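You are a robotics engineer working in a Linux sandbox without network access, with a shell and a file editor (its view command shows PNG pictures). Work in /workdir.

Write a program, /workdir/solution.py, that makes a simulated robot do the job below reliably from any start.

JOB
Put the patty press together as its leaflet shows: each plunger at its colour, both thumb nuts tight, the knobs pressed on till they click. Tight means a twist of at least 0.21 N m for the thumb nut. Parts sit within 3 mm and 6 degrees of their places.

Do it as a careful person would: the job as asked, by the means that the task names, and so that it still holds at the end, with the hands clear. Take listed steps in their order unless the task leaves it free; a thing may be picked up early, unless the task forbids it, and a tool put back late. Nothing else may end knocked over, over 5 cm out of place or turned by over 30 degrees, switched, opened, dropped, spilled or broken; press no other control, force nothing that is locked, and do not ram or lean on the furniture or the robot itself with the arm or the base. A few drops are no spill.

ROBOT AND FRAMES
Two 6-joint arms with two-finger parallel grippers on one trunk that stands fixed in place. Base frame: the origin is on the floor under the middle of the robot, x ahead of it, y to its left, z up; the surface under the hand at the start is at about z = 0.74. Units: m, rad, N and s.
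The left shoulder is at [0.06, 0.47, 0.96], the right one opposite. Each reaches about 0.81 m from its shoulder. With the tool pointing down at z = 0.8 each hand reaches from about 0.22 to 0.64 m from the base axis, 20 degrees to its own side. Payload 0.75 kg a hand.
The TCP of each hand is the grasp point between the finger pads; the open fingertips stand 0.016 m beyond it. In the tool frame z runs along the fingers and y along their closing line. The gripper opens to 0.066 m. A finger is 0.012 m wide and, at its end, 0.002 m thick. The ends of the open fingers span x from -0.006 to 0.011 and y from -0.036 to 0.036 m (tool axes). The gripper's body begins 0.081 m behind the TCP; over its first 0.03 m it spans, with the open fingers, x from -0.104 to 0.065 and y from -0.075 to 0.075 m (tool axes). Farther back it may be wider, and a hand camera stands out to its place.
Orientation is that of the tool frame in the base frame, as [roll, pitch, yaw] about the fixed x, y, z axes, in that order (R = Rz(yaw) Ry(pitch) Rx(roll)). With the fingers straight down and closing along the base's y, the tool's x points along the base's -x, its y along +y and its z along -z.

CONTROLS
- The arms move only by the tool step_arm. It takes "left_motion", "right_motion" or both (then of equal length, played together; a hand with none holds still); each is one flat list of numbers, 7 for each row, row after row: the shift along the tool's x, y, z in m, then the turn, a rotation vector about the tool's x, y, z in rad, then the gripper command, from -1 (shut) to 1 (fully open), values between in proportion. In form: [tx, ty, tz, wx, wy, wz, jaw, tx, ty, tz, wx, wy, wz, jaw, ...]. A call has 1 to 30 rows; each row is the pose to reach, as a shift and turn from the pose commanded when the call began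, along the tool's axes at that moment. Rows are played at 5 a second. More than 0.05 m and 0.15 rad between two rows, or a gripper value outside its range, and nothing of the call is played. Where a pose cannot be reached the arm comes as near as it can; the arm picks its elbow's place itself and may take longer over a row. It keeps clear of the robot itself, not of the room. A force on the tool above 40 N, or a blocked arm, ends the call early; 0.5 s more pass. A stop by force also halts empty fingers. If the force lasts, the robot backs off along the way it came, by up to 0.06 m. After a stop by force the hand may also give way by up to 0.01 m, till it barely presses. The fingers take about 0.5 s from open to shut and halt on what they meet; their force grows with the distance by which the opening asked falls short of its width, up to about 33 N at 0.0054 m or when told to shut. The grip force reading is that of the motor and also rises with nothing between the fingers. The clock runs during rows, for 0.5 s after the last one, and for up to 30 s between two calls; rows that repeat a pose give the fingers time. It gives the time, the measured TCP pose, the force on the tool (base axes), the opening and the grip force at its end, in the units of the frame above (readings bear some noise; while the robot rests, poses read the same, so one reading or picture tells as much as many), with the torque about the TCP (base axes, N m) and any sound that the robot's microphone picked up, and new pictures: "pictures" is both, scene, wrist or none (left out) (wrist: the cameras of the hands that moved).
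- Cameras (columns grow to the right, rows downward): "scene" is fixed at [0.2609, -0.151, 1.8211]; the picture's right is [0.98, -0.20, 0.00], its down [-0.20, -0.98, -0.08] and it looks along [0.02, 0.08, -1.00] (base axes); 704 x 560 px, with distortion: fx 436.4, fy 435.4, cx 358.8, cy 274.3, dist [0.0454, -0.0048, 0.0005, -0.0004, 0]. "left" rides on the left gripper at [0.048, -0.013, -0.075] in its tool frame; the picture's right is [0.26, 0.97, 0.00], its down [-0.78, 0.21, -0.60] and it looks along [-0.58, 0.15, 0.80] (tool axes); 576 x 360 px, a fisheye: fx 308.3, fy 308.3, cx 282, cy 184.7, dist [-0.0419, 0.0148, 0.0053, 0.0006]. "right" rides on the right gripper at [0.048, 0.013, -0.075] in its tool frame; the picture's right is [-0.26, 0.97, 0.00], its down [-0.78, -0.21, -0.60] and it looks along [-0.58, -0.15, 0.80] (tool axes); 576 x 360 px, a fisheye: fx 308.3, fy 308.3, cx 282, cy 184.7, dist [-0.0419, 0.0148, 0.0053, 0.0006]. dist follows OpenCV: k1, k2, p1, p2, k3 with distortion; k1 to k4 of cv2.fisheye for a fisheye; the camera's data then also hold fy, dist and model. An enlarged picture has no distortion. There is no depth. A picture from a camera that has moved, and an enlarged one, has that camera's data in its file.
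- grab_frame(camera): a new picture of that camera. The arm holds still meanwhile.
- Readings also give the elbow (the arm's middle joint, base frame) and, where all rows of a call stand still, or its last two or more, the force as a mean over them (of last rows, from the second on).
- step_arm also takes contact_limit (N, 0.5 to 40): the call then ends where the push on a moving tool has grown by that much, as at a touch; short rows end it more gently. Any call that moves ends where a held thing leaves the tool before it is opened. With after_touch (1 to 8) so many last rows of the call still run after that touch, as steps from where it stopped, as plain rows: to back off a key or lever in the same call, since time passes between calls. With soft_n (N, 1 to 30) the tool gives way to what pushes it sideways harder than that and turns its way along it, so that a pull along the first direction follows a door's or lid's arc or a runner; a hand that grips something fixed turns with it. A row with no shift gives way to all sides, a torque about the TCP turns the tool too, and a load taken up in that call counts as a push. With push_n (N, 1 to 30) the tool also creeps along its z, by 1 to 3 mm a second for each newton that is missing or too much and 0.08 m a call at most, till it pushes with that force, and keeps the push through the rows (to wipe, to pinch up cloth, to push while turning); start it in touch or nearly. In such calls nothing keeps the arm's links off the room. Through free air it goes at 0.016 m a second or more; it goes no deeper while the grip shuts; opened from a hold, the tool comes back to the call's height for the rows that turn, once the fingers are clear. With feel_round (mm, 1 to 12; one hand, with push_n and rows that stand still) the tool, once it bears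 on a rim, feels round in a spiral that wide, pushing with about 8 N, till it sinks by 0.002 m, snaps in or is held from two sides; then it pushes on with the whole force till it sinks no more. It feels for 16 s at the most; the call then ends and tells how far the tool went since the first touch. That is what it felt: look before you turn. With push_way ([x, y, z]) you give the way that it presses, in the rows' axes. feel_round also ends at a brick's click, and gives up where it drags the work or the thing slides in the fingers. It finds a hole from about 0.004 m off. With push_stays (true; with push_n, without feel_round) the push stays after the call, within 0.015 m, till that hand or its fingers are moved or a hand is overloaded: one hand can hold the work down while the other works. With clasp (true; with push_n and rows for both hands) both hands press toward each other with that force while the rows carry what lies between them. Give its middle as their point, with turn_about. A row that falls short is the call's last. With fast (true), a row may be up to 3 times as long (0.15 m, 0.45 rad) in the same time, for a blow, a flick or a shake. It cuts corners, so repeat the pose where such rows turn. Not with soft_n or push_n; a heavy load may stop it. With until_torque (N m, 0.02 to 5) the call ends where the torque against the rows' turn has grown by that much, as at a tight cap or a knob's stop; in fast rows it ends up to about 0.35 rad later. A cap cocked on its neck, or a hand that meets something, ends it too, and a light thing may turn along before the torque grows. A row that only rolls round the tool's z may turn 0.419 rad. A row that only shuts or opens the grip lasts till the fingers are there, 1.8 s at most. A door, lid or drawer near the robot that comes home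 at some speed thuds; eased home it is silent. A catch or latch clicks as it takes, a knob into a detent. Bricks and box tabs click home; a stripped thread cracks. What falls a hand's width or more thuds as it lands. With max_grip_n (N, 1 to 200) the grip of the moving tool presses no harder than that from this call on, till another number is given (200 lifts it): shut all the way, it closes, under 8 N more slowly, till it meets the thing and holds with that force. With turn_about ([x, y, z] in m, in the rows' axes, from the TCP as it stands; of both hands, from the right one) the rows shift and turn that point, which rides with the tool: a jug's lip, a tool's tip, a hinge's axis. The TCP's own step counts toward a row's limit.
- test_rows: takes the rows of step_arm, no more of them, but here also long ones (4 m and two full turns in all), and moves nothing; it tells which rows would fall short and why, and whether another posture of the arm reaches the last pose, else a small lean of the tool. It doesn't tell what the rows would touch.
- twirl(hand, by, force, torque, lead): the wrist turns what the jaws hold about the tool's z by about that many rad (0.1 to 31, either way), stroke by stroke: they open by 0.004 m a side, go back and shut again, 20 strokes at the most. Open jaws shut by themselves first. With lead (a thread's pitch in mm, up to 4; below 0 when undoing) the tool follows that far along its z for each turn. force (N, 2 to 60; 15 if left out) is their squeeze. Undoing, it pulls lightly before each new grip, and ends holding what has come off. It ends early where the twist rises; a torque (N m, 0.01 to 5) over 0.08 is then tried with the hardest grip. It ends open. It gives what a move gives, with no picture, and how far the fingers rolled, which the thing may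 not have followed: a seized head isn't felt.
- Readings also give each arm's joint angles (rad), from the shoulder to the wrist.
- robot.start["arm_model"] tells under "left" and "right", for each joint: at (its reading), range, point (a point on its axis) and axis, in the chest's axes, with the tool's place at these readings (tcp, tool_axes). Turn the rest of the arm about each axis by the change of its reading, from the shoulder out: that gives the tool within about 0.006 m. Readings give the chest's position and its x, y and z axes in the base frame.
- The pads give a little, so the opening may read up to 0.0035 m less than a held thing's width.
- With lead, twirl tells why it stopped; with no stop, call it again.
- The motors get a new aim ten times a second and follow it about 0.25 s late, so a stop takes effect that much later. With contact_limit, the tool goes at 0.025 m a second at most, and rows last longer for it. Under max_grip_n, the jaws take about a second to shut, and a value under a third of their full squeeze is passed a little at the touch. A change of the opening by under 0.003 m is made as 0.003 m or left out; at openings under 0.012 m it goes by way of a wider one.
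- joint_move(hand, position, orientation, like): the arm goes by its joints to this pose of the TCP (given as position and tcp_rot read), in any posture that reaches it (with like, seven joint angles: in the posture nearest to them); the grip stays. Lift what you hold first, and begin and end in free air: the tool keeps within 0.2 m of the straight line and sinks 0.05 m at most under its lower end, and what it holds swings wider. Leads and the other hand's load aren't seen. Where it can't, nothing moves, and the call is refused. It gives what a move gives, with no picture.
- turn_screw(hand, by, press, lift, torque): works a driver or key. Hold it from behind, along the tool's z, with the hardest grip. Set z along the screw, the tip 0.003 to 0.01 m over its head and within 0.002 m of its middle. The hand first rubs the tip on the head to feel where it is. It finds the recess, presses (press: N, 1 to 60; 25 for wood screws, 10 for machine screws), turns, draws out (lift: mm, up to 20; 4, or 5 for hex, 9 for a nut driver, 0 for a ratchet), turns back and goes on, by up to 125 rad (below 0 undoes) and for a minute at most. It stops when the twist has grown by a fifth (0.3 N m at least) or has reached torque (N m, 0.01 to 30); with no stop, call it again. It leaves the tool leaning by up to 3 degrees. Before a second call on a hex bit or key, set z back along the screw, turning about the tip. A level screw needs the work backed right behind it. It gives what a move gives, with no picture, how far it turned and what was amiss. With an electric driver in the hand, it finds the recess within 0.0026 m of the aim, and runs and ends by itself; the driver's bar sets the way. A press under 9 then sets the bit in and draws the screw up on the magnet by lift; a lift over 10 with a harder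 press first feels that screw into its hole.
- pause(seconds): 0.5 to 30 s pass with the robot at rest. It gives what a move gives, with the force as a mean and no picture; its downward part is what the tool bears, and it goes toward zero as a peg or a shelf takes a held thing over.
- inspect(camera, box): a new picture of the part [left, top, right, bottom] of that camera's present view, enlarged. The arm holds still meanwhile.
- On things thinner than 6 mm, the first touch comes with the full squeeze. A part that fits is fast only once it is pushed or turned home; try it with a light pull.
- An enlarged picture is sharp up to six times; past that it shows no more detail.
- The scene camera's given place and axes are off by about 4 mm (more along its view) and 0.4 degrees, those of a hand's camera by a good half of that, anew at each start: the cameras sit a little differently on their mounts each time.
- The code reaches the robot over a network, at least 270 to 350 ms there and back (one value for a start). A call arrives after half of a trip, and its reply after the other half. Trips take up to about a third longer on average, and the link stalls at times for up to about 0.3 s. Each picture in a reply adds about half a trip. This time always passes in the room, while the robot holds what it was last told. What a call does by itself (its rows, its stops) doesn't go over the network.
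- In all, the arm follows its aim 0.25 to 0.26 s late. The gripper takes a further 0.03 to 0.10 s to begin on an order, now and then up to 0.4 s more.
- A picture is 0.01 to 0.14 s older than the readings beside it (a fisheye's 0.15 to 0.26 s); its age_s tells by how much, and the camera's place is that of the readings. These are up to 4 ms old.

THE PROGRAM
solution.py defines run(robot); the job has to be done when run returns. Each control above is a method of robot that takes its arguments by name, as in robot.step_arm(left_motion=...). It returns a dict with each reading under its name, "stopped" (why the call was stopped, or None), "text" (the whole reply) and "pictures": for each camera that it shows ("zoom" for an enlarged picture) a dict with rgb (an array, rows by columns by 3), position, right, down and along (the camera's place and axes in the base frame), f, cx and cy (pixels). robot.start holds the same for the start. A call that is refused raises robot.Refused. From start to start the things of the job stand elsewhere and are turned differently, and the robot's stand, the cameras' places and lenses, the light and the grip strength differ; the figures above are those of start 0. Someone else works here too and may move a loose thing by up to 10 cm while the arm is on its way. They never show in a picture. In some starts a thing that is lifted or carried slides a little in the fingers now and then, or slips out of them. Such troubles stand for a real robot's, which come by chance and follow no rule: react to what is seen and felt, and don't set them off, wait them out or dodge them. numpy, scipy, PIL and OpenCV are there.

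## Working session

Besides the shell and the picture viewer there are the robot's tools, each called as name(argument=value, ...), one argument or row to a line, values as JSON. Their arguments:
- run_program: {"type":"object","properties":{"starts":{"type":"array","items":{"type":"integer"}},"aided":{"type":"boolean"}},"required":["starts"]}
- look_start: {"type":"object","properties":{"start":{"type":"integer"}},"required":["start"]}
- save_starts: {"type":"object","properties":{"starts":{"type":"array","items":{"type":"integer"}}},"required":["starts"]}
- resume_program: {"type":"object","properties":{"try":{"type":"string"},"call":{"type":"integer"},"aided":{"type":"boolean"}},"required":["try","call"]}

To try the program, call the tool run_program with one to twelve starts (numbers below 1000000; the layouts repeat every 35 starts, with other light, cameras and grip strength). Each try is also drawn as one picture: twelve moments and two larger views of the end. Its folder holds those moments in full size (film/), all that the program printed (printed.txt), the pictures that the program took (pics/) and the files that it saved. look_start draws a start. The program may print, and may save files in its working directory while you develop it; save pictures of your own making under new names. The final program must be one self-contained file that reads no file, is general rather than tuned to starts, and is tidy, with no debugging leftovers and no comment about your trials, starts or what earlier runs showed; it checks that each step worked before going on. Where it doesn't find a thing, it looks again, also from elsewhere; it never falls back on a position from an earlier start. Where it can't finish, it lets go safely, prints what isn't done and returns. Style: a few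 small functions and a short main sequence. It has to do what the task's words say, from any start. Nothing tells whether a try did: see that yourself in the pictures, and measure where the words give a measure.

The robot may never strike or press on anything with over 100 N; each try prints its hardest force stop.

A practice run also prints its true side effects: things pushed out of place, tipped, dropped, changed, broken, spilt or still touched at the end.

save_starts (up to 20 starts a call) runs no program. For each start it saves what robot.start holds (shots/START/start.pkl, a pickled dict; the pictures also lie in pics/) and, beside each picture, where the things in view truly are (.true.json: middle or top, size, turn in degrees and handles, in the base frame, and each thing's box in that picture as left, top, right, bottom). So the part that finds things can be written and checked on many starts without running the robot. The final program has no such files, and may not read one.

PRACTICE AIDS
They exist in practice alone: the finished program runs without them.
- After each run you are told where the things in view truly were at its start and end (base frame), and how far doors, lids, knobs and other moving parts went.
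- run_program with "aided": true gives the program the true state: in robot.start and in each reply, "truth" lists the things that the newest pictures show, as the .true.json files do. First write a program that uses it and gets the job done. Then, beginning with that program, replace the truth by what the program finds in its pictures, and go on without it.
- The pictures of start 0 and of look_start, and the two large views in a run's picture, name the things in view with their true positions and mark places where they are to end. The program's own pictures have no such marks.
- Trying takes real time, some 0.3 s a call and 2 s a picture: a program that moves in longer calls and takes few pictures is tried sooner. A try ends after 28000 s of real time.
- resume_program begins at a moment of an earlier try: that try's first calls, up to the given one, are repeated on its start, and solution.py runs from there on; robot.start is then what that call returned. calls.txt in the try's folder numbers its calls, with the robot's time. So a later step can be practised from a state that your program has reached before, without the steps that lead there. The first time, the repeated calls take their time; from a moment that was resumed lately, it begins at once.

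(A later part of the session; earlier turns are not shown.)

```bash
cd /workdir; wc -l src/*; ls dev; cat dev/build.sh
```

```text
   76 src/a_geom.py
  153 src/b_shapes.py
  223 src/c_vision.py
  205 src/d_survey.py
  228 src/e_arm.py
  141 src/f_plan.py
   95 src/g_sight.py
  251 src/h_bench.py
  286 src/i_job.py
 1658 total
ba.pkl
ba.py
build.sh
crop.py
e1.py
e10.py
e11.py
e12.py
e13.py
e2.py
e3.py
e4.py
e5.py
e6.py
e7.py
e8.py
e9.py
ed.py
held.py
id.pkl
jr.py
kin.py
ld.py
lib.py
loc.pkl
maps.pkl
maps2.pkl
mk_first.py
mk_sights.py
mk_surv.py
mont.py
nuts.py
ov.py
ovm.py
p1.py
p2.py
plan_pic.py
rec.py
replay.py
resume.sh
rpv.py
sm.py
st.py
sv2.py
svr.py
t_body.py
t_col.py
t_fing.py
t_fing2.py
t_foreign.py
t_fric.py
t_fric2.py
t_fric3.py
t_grip.py
t_id.py
t_id2.py
t_kp.py
t_loc.py
t_nut.py
t_plan.py
t_reach.py
t_right.py
t_slide.py
t_surv2.py
t_survey.py
t_sv.py
tmp1.py
tmp2.py
#!/bin/bash
# build.sh dev|final [extra file]
cd /workdir
if [ "$1" = final ]; then
python - <<'PY'
import glob,re
s='\n\n'.join(open(f).read().strip('\n')+'\n' for f in sorted(glob.glob('/workdir/src/[a-y]_*.py')))
s=''.join(l for l in s.splitlines(True) if not l.rstrip().endswith('# dev'))
open('/workdir/solution.py','w').write(s)
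PY
else cat src/[a-y]_*.py dev/rec.py $2 > solution.py; fi
python -c "exec(open('/workdir/solution.py').read())"
```

```bash
cd /workdir; cat src/a_geom* src/b_shapes* src/c_vision*
```

```text
"""Assembles the patty press as its leaflet shows.

The scene camera maps the parts. Each hand finds its own true pose by fitting that map to its camera's
pictures, and is steered joint by joint with its sag and friction allowed for.
"""
from collections import namedtuple
from contextlib import suppress
from itertools import permutations, product

import cv2
import numpy as np
from scipy.ndimage import binary_fill_holes, distance_transform_edt
from scipy.spatial import ConvexHull
from scipy.spatial.transform import Rotation

MM, DEG = 1e-3, np.pi / 180
TABLE = 0.74
UP = np.array([0.0, 0.0, 1.0])
inv, norm = np.linalg.inv, np.linalg.norm


class Failed(Exception):
    """A step that could not be done."""


class Missed(Exception):
    """A thing was not where the map or the hand should have it."""


class Twisted(Missed):
    """A turn was ended by the twist against it."""


# ---------------------------------------------------------------- poses

def turn(vector):
    return cv2.Rodrigues(np.array(vector, float))[0]


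def turn_of(matrix):
    return Rotation.from_matrix(matrix).as_rotvec()


def pose(position=(0, 0, 0), axes=np.eye(3)):
    result = np.eye(4)
    result[:3, :3], result[:3, 3] = axes, position
    return result


def carry(frame, points):
    return np.asarray(points, float) @ frame[:3, :3].T + frame[:3, 3]


def shifted(frame, by):
    return pose(by) @ frame


def backed(tool, by):
    return tool @ pose([0, 0, -by])


def twist(six, pivot):
    """The motion that turns by six[3:] about the pivot and then shifts by six[:3]."""
    axes = turn(six[3:])
    return pose(pivot + six[:3] - axes @ pivot, axes)


def gap(start, end):
    """The shift and the turn from one pose to another, in the base's axes."""
    return np.r_[end[:3, 3] - start[:3, 3], turn_of(end[:3, :3] @ start[:3, :3].T)]


def tilt_of(frame):
    return np.arccos(np.clip(frame[2, 2], -1, 1))


# ---------------------------------------------------------------- shapes (given in mm)

def round_shape(*profile, at=0.0, sides=40):
    """The corners of a convex turned shape, from (radius, height) pairs."""
    angle = np.arange(sides) * 2 * np.pi / sides
    return MM * np.concatenate([np.c_[r * np.cos(angle), at + r * np.sin(angle), z + 0 * angle] for r, z in profile])


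def box_shape(xs, ys, zs):
    return MM * np.array([(x, y, z) for x in xs for y in ys for z in zs], float)


class Solid:
    """A convex shape, which may have a bore along its z."""

    def __init__(self, corners, bore=0.0):
        hull = ConvexHull(corners)
        self.corners, self.planes, self.bore = corners, np.unique(hull.equations.round(7), axis=0), bore
        self.middle = corners.mean(0)
        self.reach = norm(corners - self.middle, axis=1).max()
        skin = np.linspace(corners[hull.simplices], corners[np.roll(hull.simplices, 1, 1)], 2 + int(self.reach / (3 * MM)))
        skin = skin[::-1].reshape(-1, 3)
        self.skin = skin[np.unique(np.round(skin / (5 * MM)), axis=0, return_index=True)[1]]

    def distance(self, points):
        """How near the nearest of the points comes to the solid, at the least."""
        near = points[norm(points - self.middle, axis=1) < self.reach + 0.04]
        return (near @ self.planes[:, :3].T + self.planes[:, 3]).max(1).min(initial=0.04)

    def blocks(self, eye, points, margin):
        """Which lines of sight, ending a little short of their points, pass through the solid grown by margin."""
        rays = points - eye
        length = norm(rays, axis=1)
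        hit = norm(np.cross(rays, self.middle - eye), axis=1) < (self.reach + 2 * abs(margin)) * length
        slope = rays[hit] @ self.planes[:, :3].T
        with np.errstate(divide='ignore', invalid='ignore'):
            cut = (margin - self.planes[:, 3] - self.planes[:, :3] @ eye) / slope
        enter = np.where(slope < 0, cut, 0).max(1, initial=0)
        leave = np.where(slope >= 0, cut, 1).min(1, initial=1)
        leave = np.minimum(leave, 1 - max(0, 3 * margin) / length[hit])
        widest = np.maximum(*(norm(eye[:2] + share.clip(0, 1)[:, None] * rays[hit, :2], axis=1) for share in (enter, leave)))
        hit[hit] = (enter < leave) & (widest >= (self.bore - margin) * (margin < 0))
        return hit


PLATE, PEG_TOP, POST_TOP = 14, 22, 97
PEGS, POSTS = (66, 0, -66), (118, -118)
COLOURS = ('red', 'yellow', 'green')
FINGERTIP = np.r_[box_shape((-2.6, 7.3), (0.2, 2), (16.9,)), box_shape((-19.5, 16.4), (4.9, 23.3), (-30,))]
BODIES = {
    'disc': [round_shape((22.6, 0), (23.3, 0.7), (23.3, 14), (22.3, 15))],
    'ring': [round_shape((27.8, 0), (27.8, 42))],
    'plunger': [round_shape((21.8, 0), (23.2, 1.5), (23.2, 12.4), (22.4, 13.3)),
                round_shape((5.8, 13), (5.8, 93), (5, 94), sides=16),
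                round_shape((3.9, 93.5), (3.9, 103), (2.8, 104), sides=16)],
    'spacer': [round_shape((10.8, 0), (11.3, 0.5), (11.3, 54.5), (10.8, 55), sides=24)],
    'bar': [box_shape((-16, 16), (-135, 135), (0, 12))],
    'nut': [round_shape((14.75, 5), (14.75, 15))],
    'knob': [round_shape((11.6, 0), (11.6, 13), sides=24),
             round_shape((17, 12.5), (17.8, 13.3), (17.8, 22.3), (16.5, 23.6), (9, 26))],
    'base': [box_shape((-47.5, 47.5), (-135, 135), (0, PLATE))]
    + [round_shape((5, PLATE), (5, 78), (4, POST_TOP - 1), (3, POST_TOP), at=y, sides=12) for y in POSTS]
    + [round_shape((4, PLATE), (4, PEG_TOP - 1), (3, PEG_TOP), at=y, sides=12) for y in PEGS],
    'labels': [box_shape((-45, -32), (-91, 91), (PLATE - 1, PLATE))],
    'tip': [FINGERTIP],
    'finger': [FINGERTIP, np.r_[box_shape((-19.5, 16.4), (5, 24), (-29,)), box_shape((-12, 12), (39,), (-29,)),
                                box_shape((-23, 23), (6, 37), (-43,)), box_shape((-30, 28), (4, 42), (-81,))]],
    'hand': [box_shape((-25, 25), (-75, 75), (-105, -81)), box_shape((-104, 0), (-22, 22), (-135, -83)),
             box_shape((0, 66), (-30, 30), (-100, -70)), box_shape((-32, 32), (-30, 30), (-230, -81))],
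}
SOLIDS = {kind: [Solid(corners, 24.1 * MM * (kind == 'ring')) for corners in shapes] for kind, shapes in BODIES.items()}
FACES = {
    'ring': [(round_shape((27.8, 42)), 'steel'), (round_shape((24.1, 42)), '-steel')],
    'nut': [(round_shape((4.3, 15), sides=20), 'hole')],
    'base': [(box_shape((-47.5, 47.5), (-135, 135), (PLATE,)), 'grey')],
}
UNDERSIDES = {'disc': round_shape((6.3, 0), sides=20), 'nut': round_shape((8.7, 0), sides=20), 'knob': round_shape((4.2, 0), sides=20)}
# From near by, shiny parts show no steady colour, but these borders show as steps of any kind.
SHINY = {
    'ring': BODIES['ring'] + [round_shape((27.8, 42)), round_shape((24.1, 42)), round_shape((24.1, 0))],
    'spacer': BODIES['spacer'] + [round_shape((6, 55), sides=20)],
    'bar': BODIES['bar'] + [box_shape((-16, 16), (-135, 135), (12,))]
    + [round_shape((6.9 if y in PEGS else 5.5, 12), at=y, sides=20) for y in PEGS + POSTS],
}
NEAR = 0.3
# the tilts (degrees) other than upright at which a part can rest, and about which it can lean on something
RESTS = {'disc': (90, 180), 'ring': (90,), 'plunger': (102,), 'spacer': (90,), 'bar': (), 'nut': (90, 180), 'knob': (65, 90, 180)}
PROPPED = {'plunger': (93, 110), 'spacer': (76,)}


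class Part:
    """A rigid thing, with its frame under the middle of its foot."""

    def __init__(self, kind, tone, frame, labels=()):
        self.kind, self.tone, self.frame, self.labels = kind, tone, frame, labels
        self.solids = SOLIDS[kind]
        self.fitted, self.fast, self.moves, self.origin = False, False, 0, frame

    def __str__(self):
        return f'{self.tone} {self.kind}' if self.tone in COLOURS else self.kind

    @property
    def place(self):
        return self.frame[:3, 3]

    @property
    def corners(self):
        return carry(self.frame, np.concatenate([solid.corners for solid in self.solids]))

    @property
    def height(self):
        return max(solid.corners[:, 2].max() for solid in self.solids)

    @property
    def middle(self):
        return carry(self.frame, self.height / 2 * UP)

    @property
    def lying(self):
        return abs(self.frame[2, 2]) < 0.8

    @property
    def askew(self):
        rests = np.array((0, *RESTS.get(self.kind, ()))) * DEG
        return self.corners[:, 2].min() > TABLE + 8 * MM or abs(rests - tilt_of(self.frame)).min() > 0.1 * DEG

    @property
    def freedom(self):
        """How far the part may be off its frame, in each of the six ways."""
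        if self.fitted:
            return np.array([1.2 * MM, 1.2 * MM, 0.5 * MM, 0.6 * DEG, 0.6 * DEG, 0])
        long = self.lying or self.kind in ('bar', 'base')
        return np.r_[5 * MM, 5 * MM, self.askew * np.array([1.5 * MM, 4 * DEG, 4 * DEG]), long * 4 * DEG]

    def at(self, frame):
        return Part(self.kind, self.tone, frame)

    def resting(self, tilt, yaw, spot):
        """The part as it would rest at a tilt (degrees), with its middle over a spot."""
        part = self.at(pose(axes=turn(UP * yaw) @ turn((0, tilt * DEG, 0))) @ pose(-self.height / 2 * UP))
        return self.at(shifted(part.frame, spot - min(part.place[2], part.corners[:, 2].min()) * UP))

    def outlines(self, eye):
        """Convex shapes whose borders show in a picture, each with the tone inside it."""
        if self.kind in SHINY and (norm(eye - self.place) < NEAR or self.lying and self.tone == 'grey'):
            return [(corners, 'any') for corners in SHINY[self.kind]]
        shapes = [] if self.tone == 'grey' else [(solid.corners, self.tone) for solid in self.solids]
        labels = [(box_shape((-44.9, -32.3), (y - 25, y + 25), (PLATE,)), tone) for y, tone in zip(PEGS, self.labels)]
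        if self.kind in UNDERSIDES and carry(inv(self.frame), eye)[2] < 0:
            return shapes + [(UNDERSIDES[self.kind], 'any')]
        return shapes + FACES.get(self.kind, []) + labels


# ---------------------------------------------------------------- pictures

WOOD = np.array([1.0, 0.81, 0.58])
EDGE_WEIGHT = 0.25


def ramp(value, low, high):
    return np.clip((value - low) / (high - low), 0, 1)


def likeness(rgb, tone):
    """How much colours, scaled so that the table reads as WOOD, look like a tone (0 to 1)."""
    if tone[0] == '-':
        return 1 - likeness(rgb, tone[1:])
    red, green, blue = np.moveaxis(np.maximum(rgb, 0) + 0.03, -1, 0)
    warm, cool = np.log(red / green), np.log(blue / green)
    if tone == 'teal':
        return ramp(warm, 0.0, -0.45) * ramp(cool, -0.45, -0.25) * ramp(cool, 0.35, 0.2)
    if tone == 'green':
        return ramp(warm, 0.0, -0.45) * ramp(cool, -0.15, -0.35)
    if tone == 'blue':
        return ramp(warm, 0.0, -0.35) * ramp(cool, 0.1, 0.3)
    if tone == 'red':
        return ramp(warm, 0.35, 0.7) * ramp(cool, -0.55, -0.35)
    if tone == 'yellow':
        return ramp(cool, -0.42, -0.85) * ramp(warm, -0.2, 0) * ramp(red, 0.15, 0.35)
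    if tone == 'brass':
        glare = ramp(green, 1.15, 1.3) * ramp(cool, -0.03, -0.12)
        return np.maximum(glare, ramp(cool, -0.42, -0.7) * ramp(warm, -0.2, 0) * ramp(red, 0.15, 0.35))
    if tone == 'grey':
        return ramp(cool, -0.3, -0.1) * ramp(abs(warm), 0.3, 0.15) * ramp(green, 0.15, 0.45)
    if tone == 'steel':
        return likeness(rgb, 'grey') * ramp(green, 0.3, 0.55)
    if tone == 'black':
        return ramp(red + green + blue, 1.6, 0.9) * ramp(abs(warm), 0.6, 0.4)
    if tone == 'dark':
        return np.maximum(likeness(rgb, 'black'), likeness(rgb, 'grey') * ramp(red + green + blue, 2.1, 1.6))
    if tone == 'hole':
        return ramp(red, 0.65, 0.3)
    return ramp(abs(warm - 0.21), 0.2, 0.1) * ramp(abs(cool + 0.37), 0.27, 0.17) * ramp(red, 0.25, 0.45)


def wood_colour(rgb, otherwise):
    pixels = rgb[::3, ::3].reshape(-1, 3) + 1.0
    warm, cool = np.log(pixels[:, 0] / pixels[:, 1]), np.log(pixels[:, 2] / pixels[:, 1])
    wood = (warm > 0.04) & (warm < 0.45) & (cool < -0.15) & (cool > -0.65) & (pixels[:, 0] > 60)
    return np.median(pixels[wood], axis=0) if wood.mean() > 0.08 else otherwise


class View:
    """A picture with its camera."""

    def __init__(self, picture, wood=140 * WOOD):
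        self.lens = picture
        self.frame = pose(picture['position'], Rotation.from_matrix(
            np.column_stack([picture['right'], picture['down'], picture['along']])).as_matrix())
        self.wood = wood_colour(picture['rgb'], wood)
        self.rgb = cv2.GaussianBlur((picture['rgb'] * (WOOD / self.wood)).astype(np.float32), (0, 0), 0.7)
        self.size = np.array(self.rgb.shape[1::-1])

    @property
    def eye(self):
        return self.frame[:3, 3]

    def project(self, points):
        x, y, z = np.moveaxis((points - self.eye) @ self.frame[:3, :3], -1, 0)
        lens, across = self.lens, np.hypot(x, y) + 1e-12
        if lens.get('model') == 'fisheye':
            angle = np.arctan2(across, z)
            scale = angle * np.polyval([*lens['dist'][::-1], 1], angle ** 2) / across
        else:
            scale = 1 / np.maximum(z, 1e-6)
            scale = scale * np.polyval([*lens.get('dist', (0, 0))[1::-1], 1], (across * scale) ** 2)
        return np.stack([lens['cx'] + lens['f'] * scale * x, lens['cy'] + lens.get('fy', lens['f']) * scale * y], -1)

    def covers(self, pixels, margin=0):
        return ((pixels >= margin) & (pixels <= self.size - 1 - margin)).all(-1)

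    def sample(self, pixels, image=None):
        grid = np.clip(pixels, -1, self.size).astype(np.float32)
        return cv2.remap(self.rgb if image is None else image, grid[..., 0], grid[..., 1], cv2.INTER_LINEAR,
                         borderMode=cv2.BORDER_REPLICATE)


def border(view, corners, spacing):
    """Points along a convex shape's border as the view sees it, and the same points nudged outward."""
    sight = corners.mean(0) - view.eye
    sight /= norm(sight)
    side = np.cross(sight, np.eye(3)[np.argmin(abs(sight))])
    side /= norm(side)
    rays = corners - view.eye
    if (rays @ sight).min() < 0.002:
        return np.zeros((2, 0, 3))
    flat = rays @ np.c_[side, np.cross(sight, side)] / (rays @ sight)[:, None]
    order = cv2.convexHull((1e3 * flat).astype(np.float32), returnPoints=False).ravel()
    start, end = rays[order], rays[np.roll(order, -1)]
    normal = np.cross(end, start)
    span = norm(normal, axis=1) / (norm(start, axis=1) * norm(end, axis=1)) * view.lens['f']
    total = np.r_[0, np.cumsum(span)]
    count = int(np.clip(total[-1] / spacing, 12, 400))
    along = np.interp((np.arange(count) + 0.5) / count * total[-1], total, np.arange(len(total)))
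    edge = along.astype(int)
    points = view.eye + start[edge] + (along - edge)[:, None] * (end - start)[edge]
    return np.array([points, points + 0.5 * MM * normal[edge] / norm(normal[edge], axis=1)[:, None]])


class Edges:
    """The borders of some parts that a view should show, given all things that may hide them."""

    def __init__(self, view, parts, things, spacing=4.0):
        found = [(border(view, carry(part.frame, corners), spacing), tone, index)
                 for index, part in enumerate(parts) for corners, tone in part.outlines(view.eye)]
        points, outside = np.concatenate([pair for pair, _, _ in found], axis=1)
        tones = np.concatenate([[tone] * pair.shape[1] for pair, tone, _ in found])
        owner = np.concatenate([[index] * pair.shape[1] for pair, _, index in found]).astype(int)
        shown = view.covers(view.project(points), 4)
        for thing in things:
            back = inv(thing.frame)
            own = owner == (parts.index(thing) if thing in parts else -1)
            for chosen, margin in ((own & shown, -0.2 * MM), (~own & shown, 1.0 * MM)):
                for solid in thing.solids if chosen.any() else ():
                    shown[chosen] &= ~solid.blocks(carry(back, view.eye), carry(back, points[chosen]), margin)
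            alike = shown & (tones == thing.tone) & (thing.tone != 'grey')
            for solid in thing.solids if alike.any() else ():
                shown[alike] &= ~solid.blocks(carry(back, view.eye), carry(back, 3 * outside[alike] - 2 * view.eye), 0)
        self.points, self.outside, self.tones, self.owner = points[shown], outside[shown], tones[shown], owner[shown]

    def in_picture(self, view, motion):
        pixels = view.project(carry(motion, self.points))
        normals = view.project(carry(motion, self.outside)) - pixels
        return pixels, normals / (norm(normals, axis=1)[:, None] + 1e-12)

    def search(self, view, motion, reach):
        """Looks across each border for the step out of its tone; gives pixels, normals and strengths."""
        pixels, normals = self.in_picture(view, motion)
        steps = np.arange(-np.ceil(reach) - 2.5, np.ceil(reach) + 2.6, 0.5)
        line = view.sample(pixels[:, None] + steps[:, None] * normals[:, None])
        like = np.zeros(line.shape[:2])
        for tone in set(self.tones) - {'any'}:
            like[self.tones == tone] = likeness(line[self.tones == tone], tone)
        slope = norm(line[:, 6:-4] - line[:, 4:-6], axis=2)
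        drop = np.where(self.tones[:, None] == 'any', ramp(slope, 0.02, 0.1), np.clip(like[:, 1:-9] - like[:, 9:-1], 0, 1))
        steps, rows = steps[5:-5], np.arange(len(line))
        peak = np.pad((slope[:, 1:-1] >= slope[:, :-2]) & (slope[:, 1:-1] >= slope[:, 2:]), ((0, 0), (1, 1)))
        strength = peak * drop * ramp(slope, 0.01, 0.06)
        best = np.argmax(strength * slope ** 0.3 * (1 - 0.5 * (steps / steps[-1]) ** 2), axis=1).clip(1, len(steps) - 2)
        before, top, after = (slope[rows, best + k] for k in (-1, 0, 1))
        offset = steps[best] + 0.25 * np.clip((after - before) / (2 * top - before - after + 1e-9), -1, 1)
        found = pixels + offset[:, None] * normals
        return found, normals, ramp(strength[rows, best], 0.1, 0.5) * view.covers(found, 2)


class Fit:
    """The rigid motion about a pivot that brings parts onto their borders in some views.

    spread holds how far (m, rad) each of the six ways is expected to be off (0 holds that way fixed), or is the
    root of their covariance. support tells for each part how much of its expected border was found, seen how
    many points of it were expected, and doubt is the covariance that is left.
    """

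    def __init__(self, views, parts, things, pivot, spread, reaches=(8, 4, 2)):
        edges = [(view, Edges(view, parts, things)) for view in views]
        edges = [(view, edge) for view, edge in edges if len(edge.points)]
        self.spread = np.diag(spread) if np.ndim(spread) == 1 else spread
        self.pivot, self.amounts, self.doubt = pivot, np.zeros(6), self.spread @ self.spread.T
        self.seen, self.support = np.zeros(len(parts)), np.zeros(len(parts))
        if edges:
            for reach in reaches:
                found = [edge.search(view, self.motion, reach) for view, edge in edges]
                for width in (reach / 2, reach / 3, reach / 4):
                    misfit, strength = self.improve(edges, found, max(width, 0.5))
            owner = np.concatenate([edge.owner for _, edge in edges])
            self.seen = np.bincount(owner, minlength=len(parts))
            self.support = np.bincount(owner, strength * (abs(misfit) < 1.5), len(parts)) / np.maximum(self.seen, 1)

    @property
    def motion(self):
        return twist(self.spread @ self.amounts, self.pivot)

    @property
    def quality(self):
        return self.support @ self.seen / self.seen.sum() if self.seen.sum() >= 12 else 0.0

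    @property
    def merit(self):
        """How many more of the expected points were found than missed."""
        return (2 * self.support - 1) @ self.seen

    def improve(self, edges, found, width):
        def misfit_at(amounts):
            motion = twist(self.spread @ amounts, self.pivot)
            return np.concatenate([((view.project(carry(motion, edge.points)) - pixels) * normals).sum(1)
                                   for (view, edge), (pixels, normals, _) in zip(edges, found)])
        misfit, strength = misfit_at(self.amounts), np.concatenate([strength for _, _, strength in found])
        slopes = np.stack([(misfit_at(self.amounts + 1e-4 * way) - misfit) * 1e4 for way in np.eye(6)], 1)
        weight = EDGE_WEIGHT * strength / (1 + (misfit / (2 * width)) ** 2) ** 2
        cover = inv(slopes.T @ (weight[:, None] * slopes) + np.eye(6))
        step = -cover @ (slopes.T @ (weight * misfit) + self.amounts)
        self.amounts, self.doubt = self.amounts + step, self.spread @ cover @ self.spread.T
        return misfit + slopes @ step, strength


def best_guess(view, parts, things, pivot, guesses):
    """Of many motions (rows of six), the one that lays the parts' borders best onto the picture."""
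    edges = Edges(view, parts, things, spacing=10.0)
    if not len(edges.points):
        return np.eye(4)
    _, normals = edges.in_picture(view, np.eye(4))
    moved = np.einsum('gij,nj->gni', Rotation.from_rotvec(guesses[:, 3:]).as_matrix(), edges.points - pivot) + pivot + guesses[:, None, :3]
    pixels, score = view.project(moved), np.zeros(len(guesses))
    for tone in set(edges.tones) - {'any'}:
        like, pick = cv2.GaussianBlur(likeness(view.rgb, tone).astype(np.float32), (0, 0), 2.0), edges.tones == tone
        at, out = pixels[:, pick], 3 * normals[pick]
        score += ((view.sample(at - out, like) - view.sample(at + out, like)) * view.covers(at)).sum(1)
    return twist(guesses[np.argmax(score)], pivot)


def grid(*ranges):
    """All combinations of (half width, step) ranges; 0 stands for a way that is held."""
    axes = [np.arange(-r[0], r[0] + 1e-9, r[1]) if r else [0.0] for r in ranges]
    return np.stack(np.meshgrid(*axes, indexing='ij'), -1).reshape(-1, len(axes))
```

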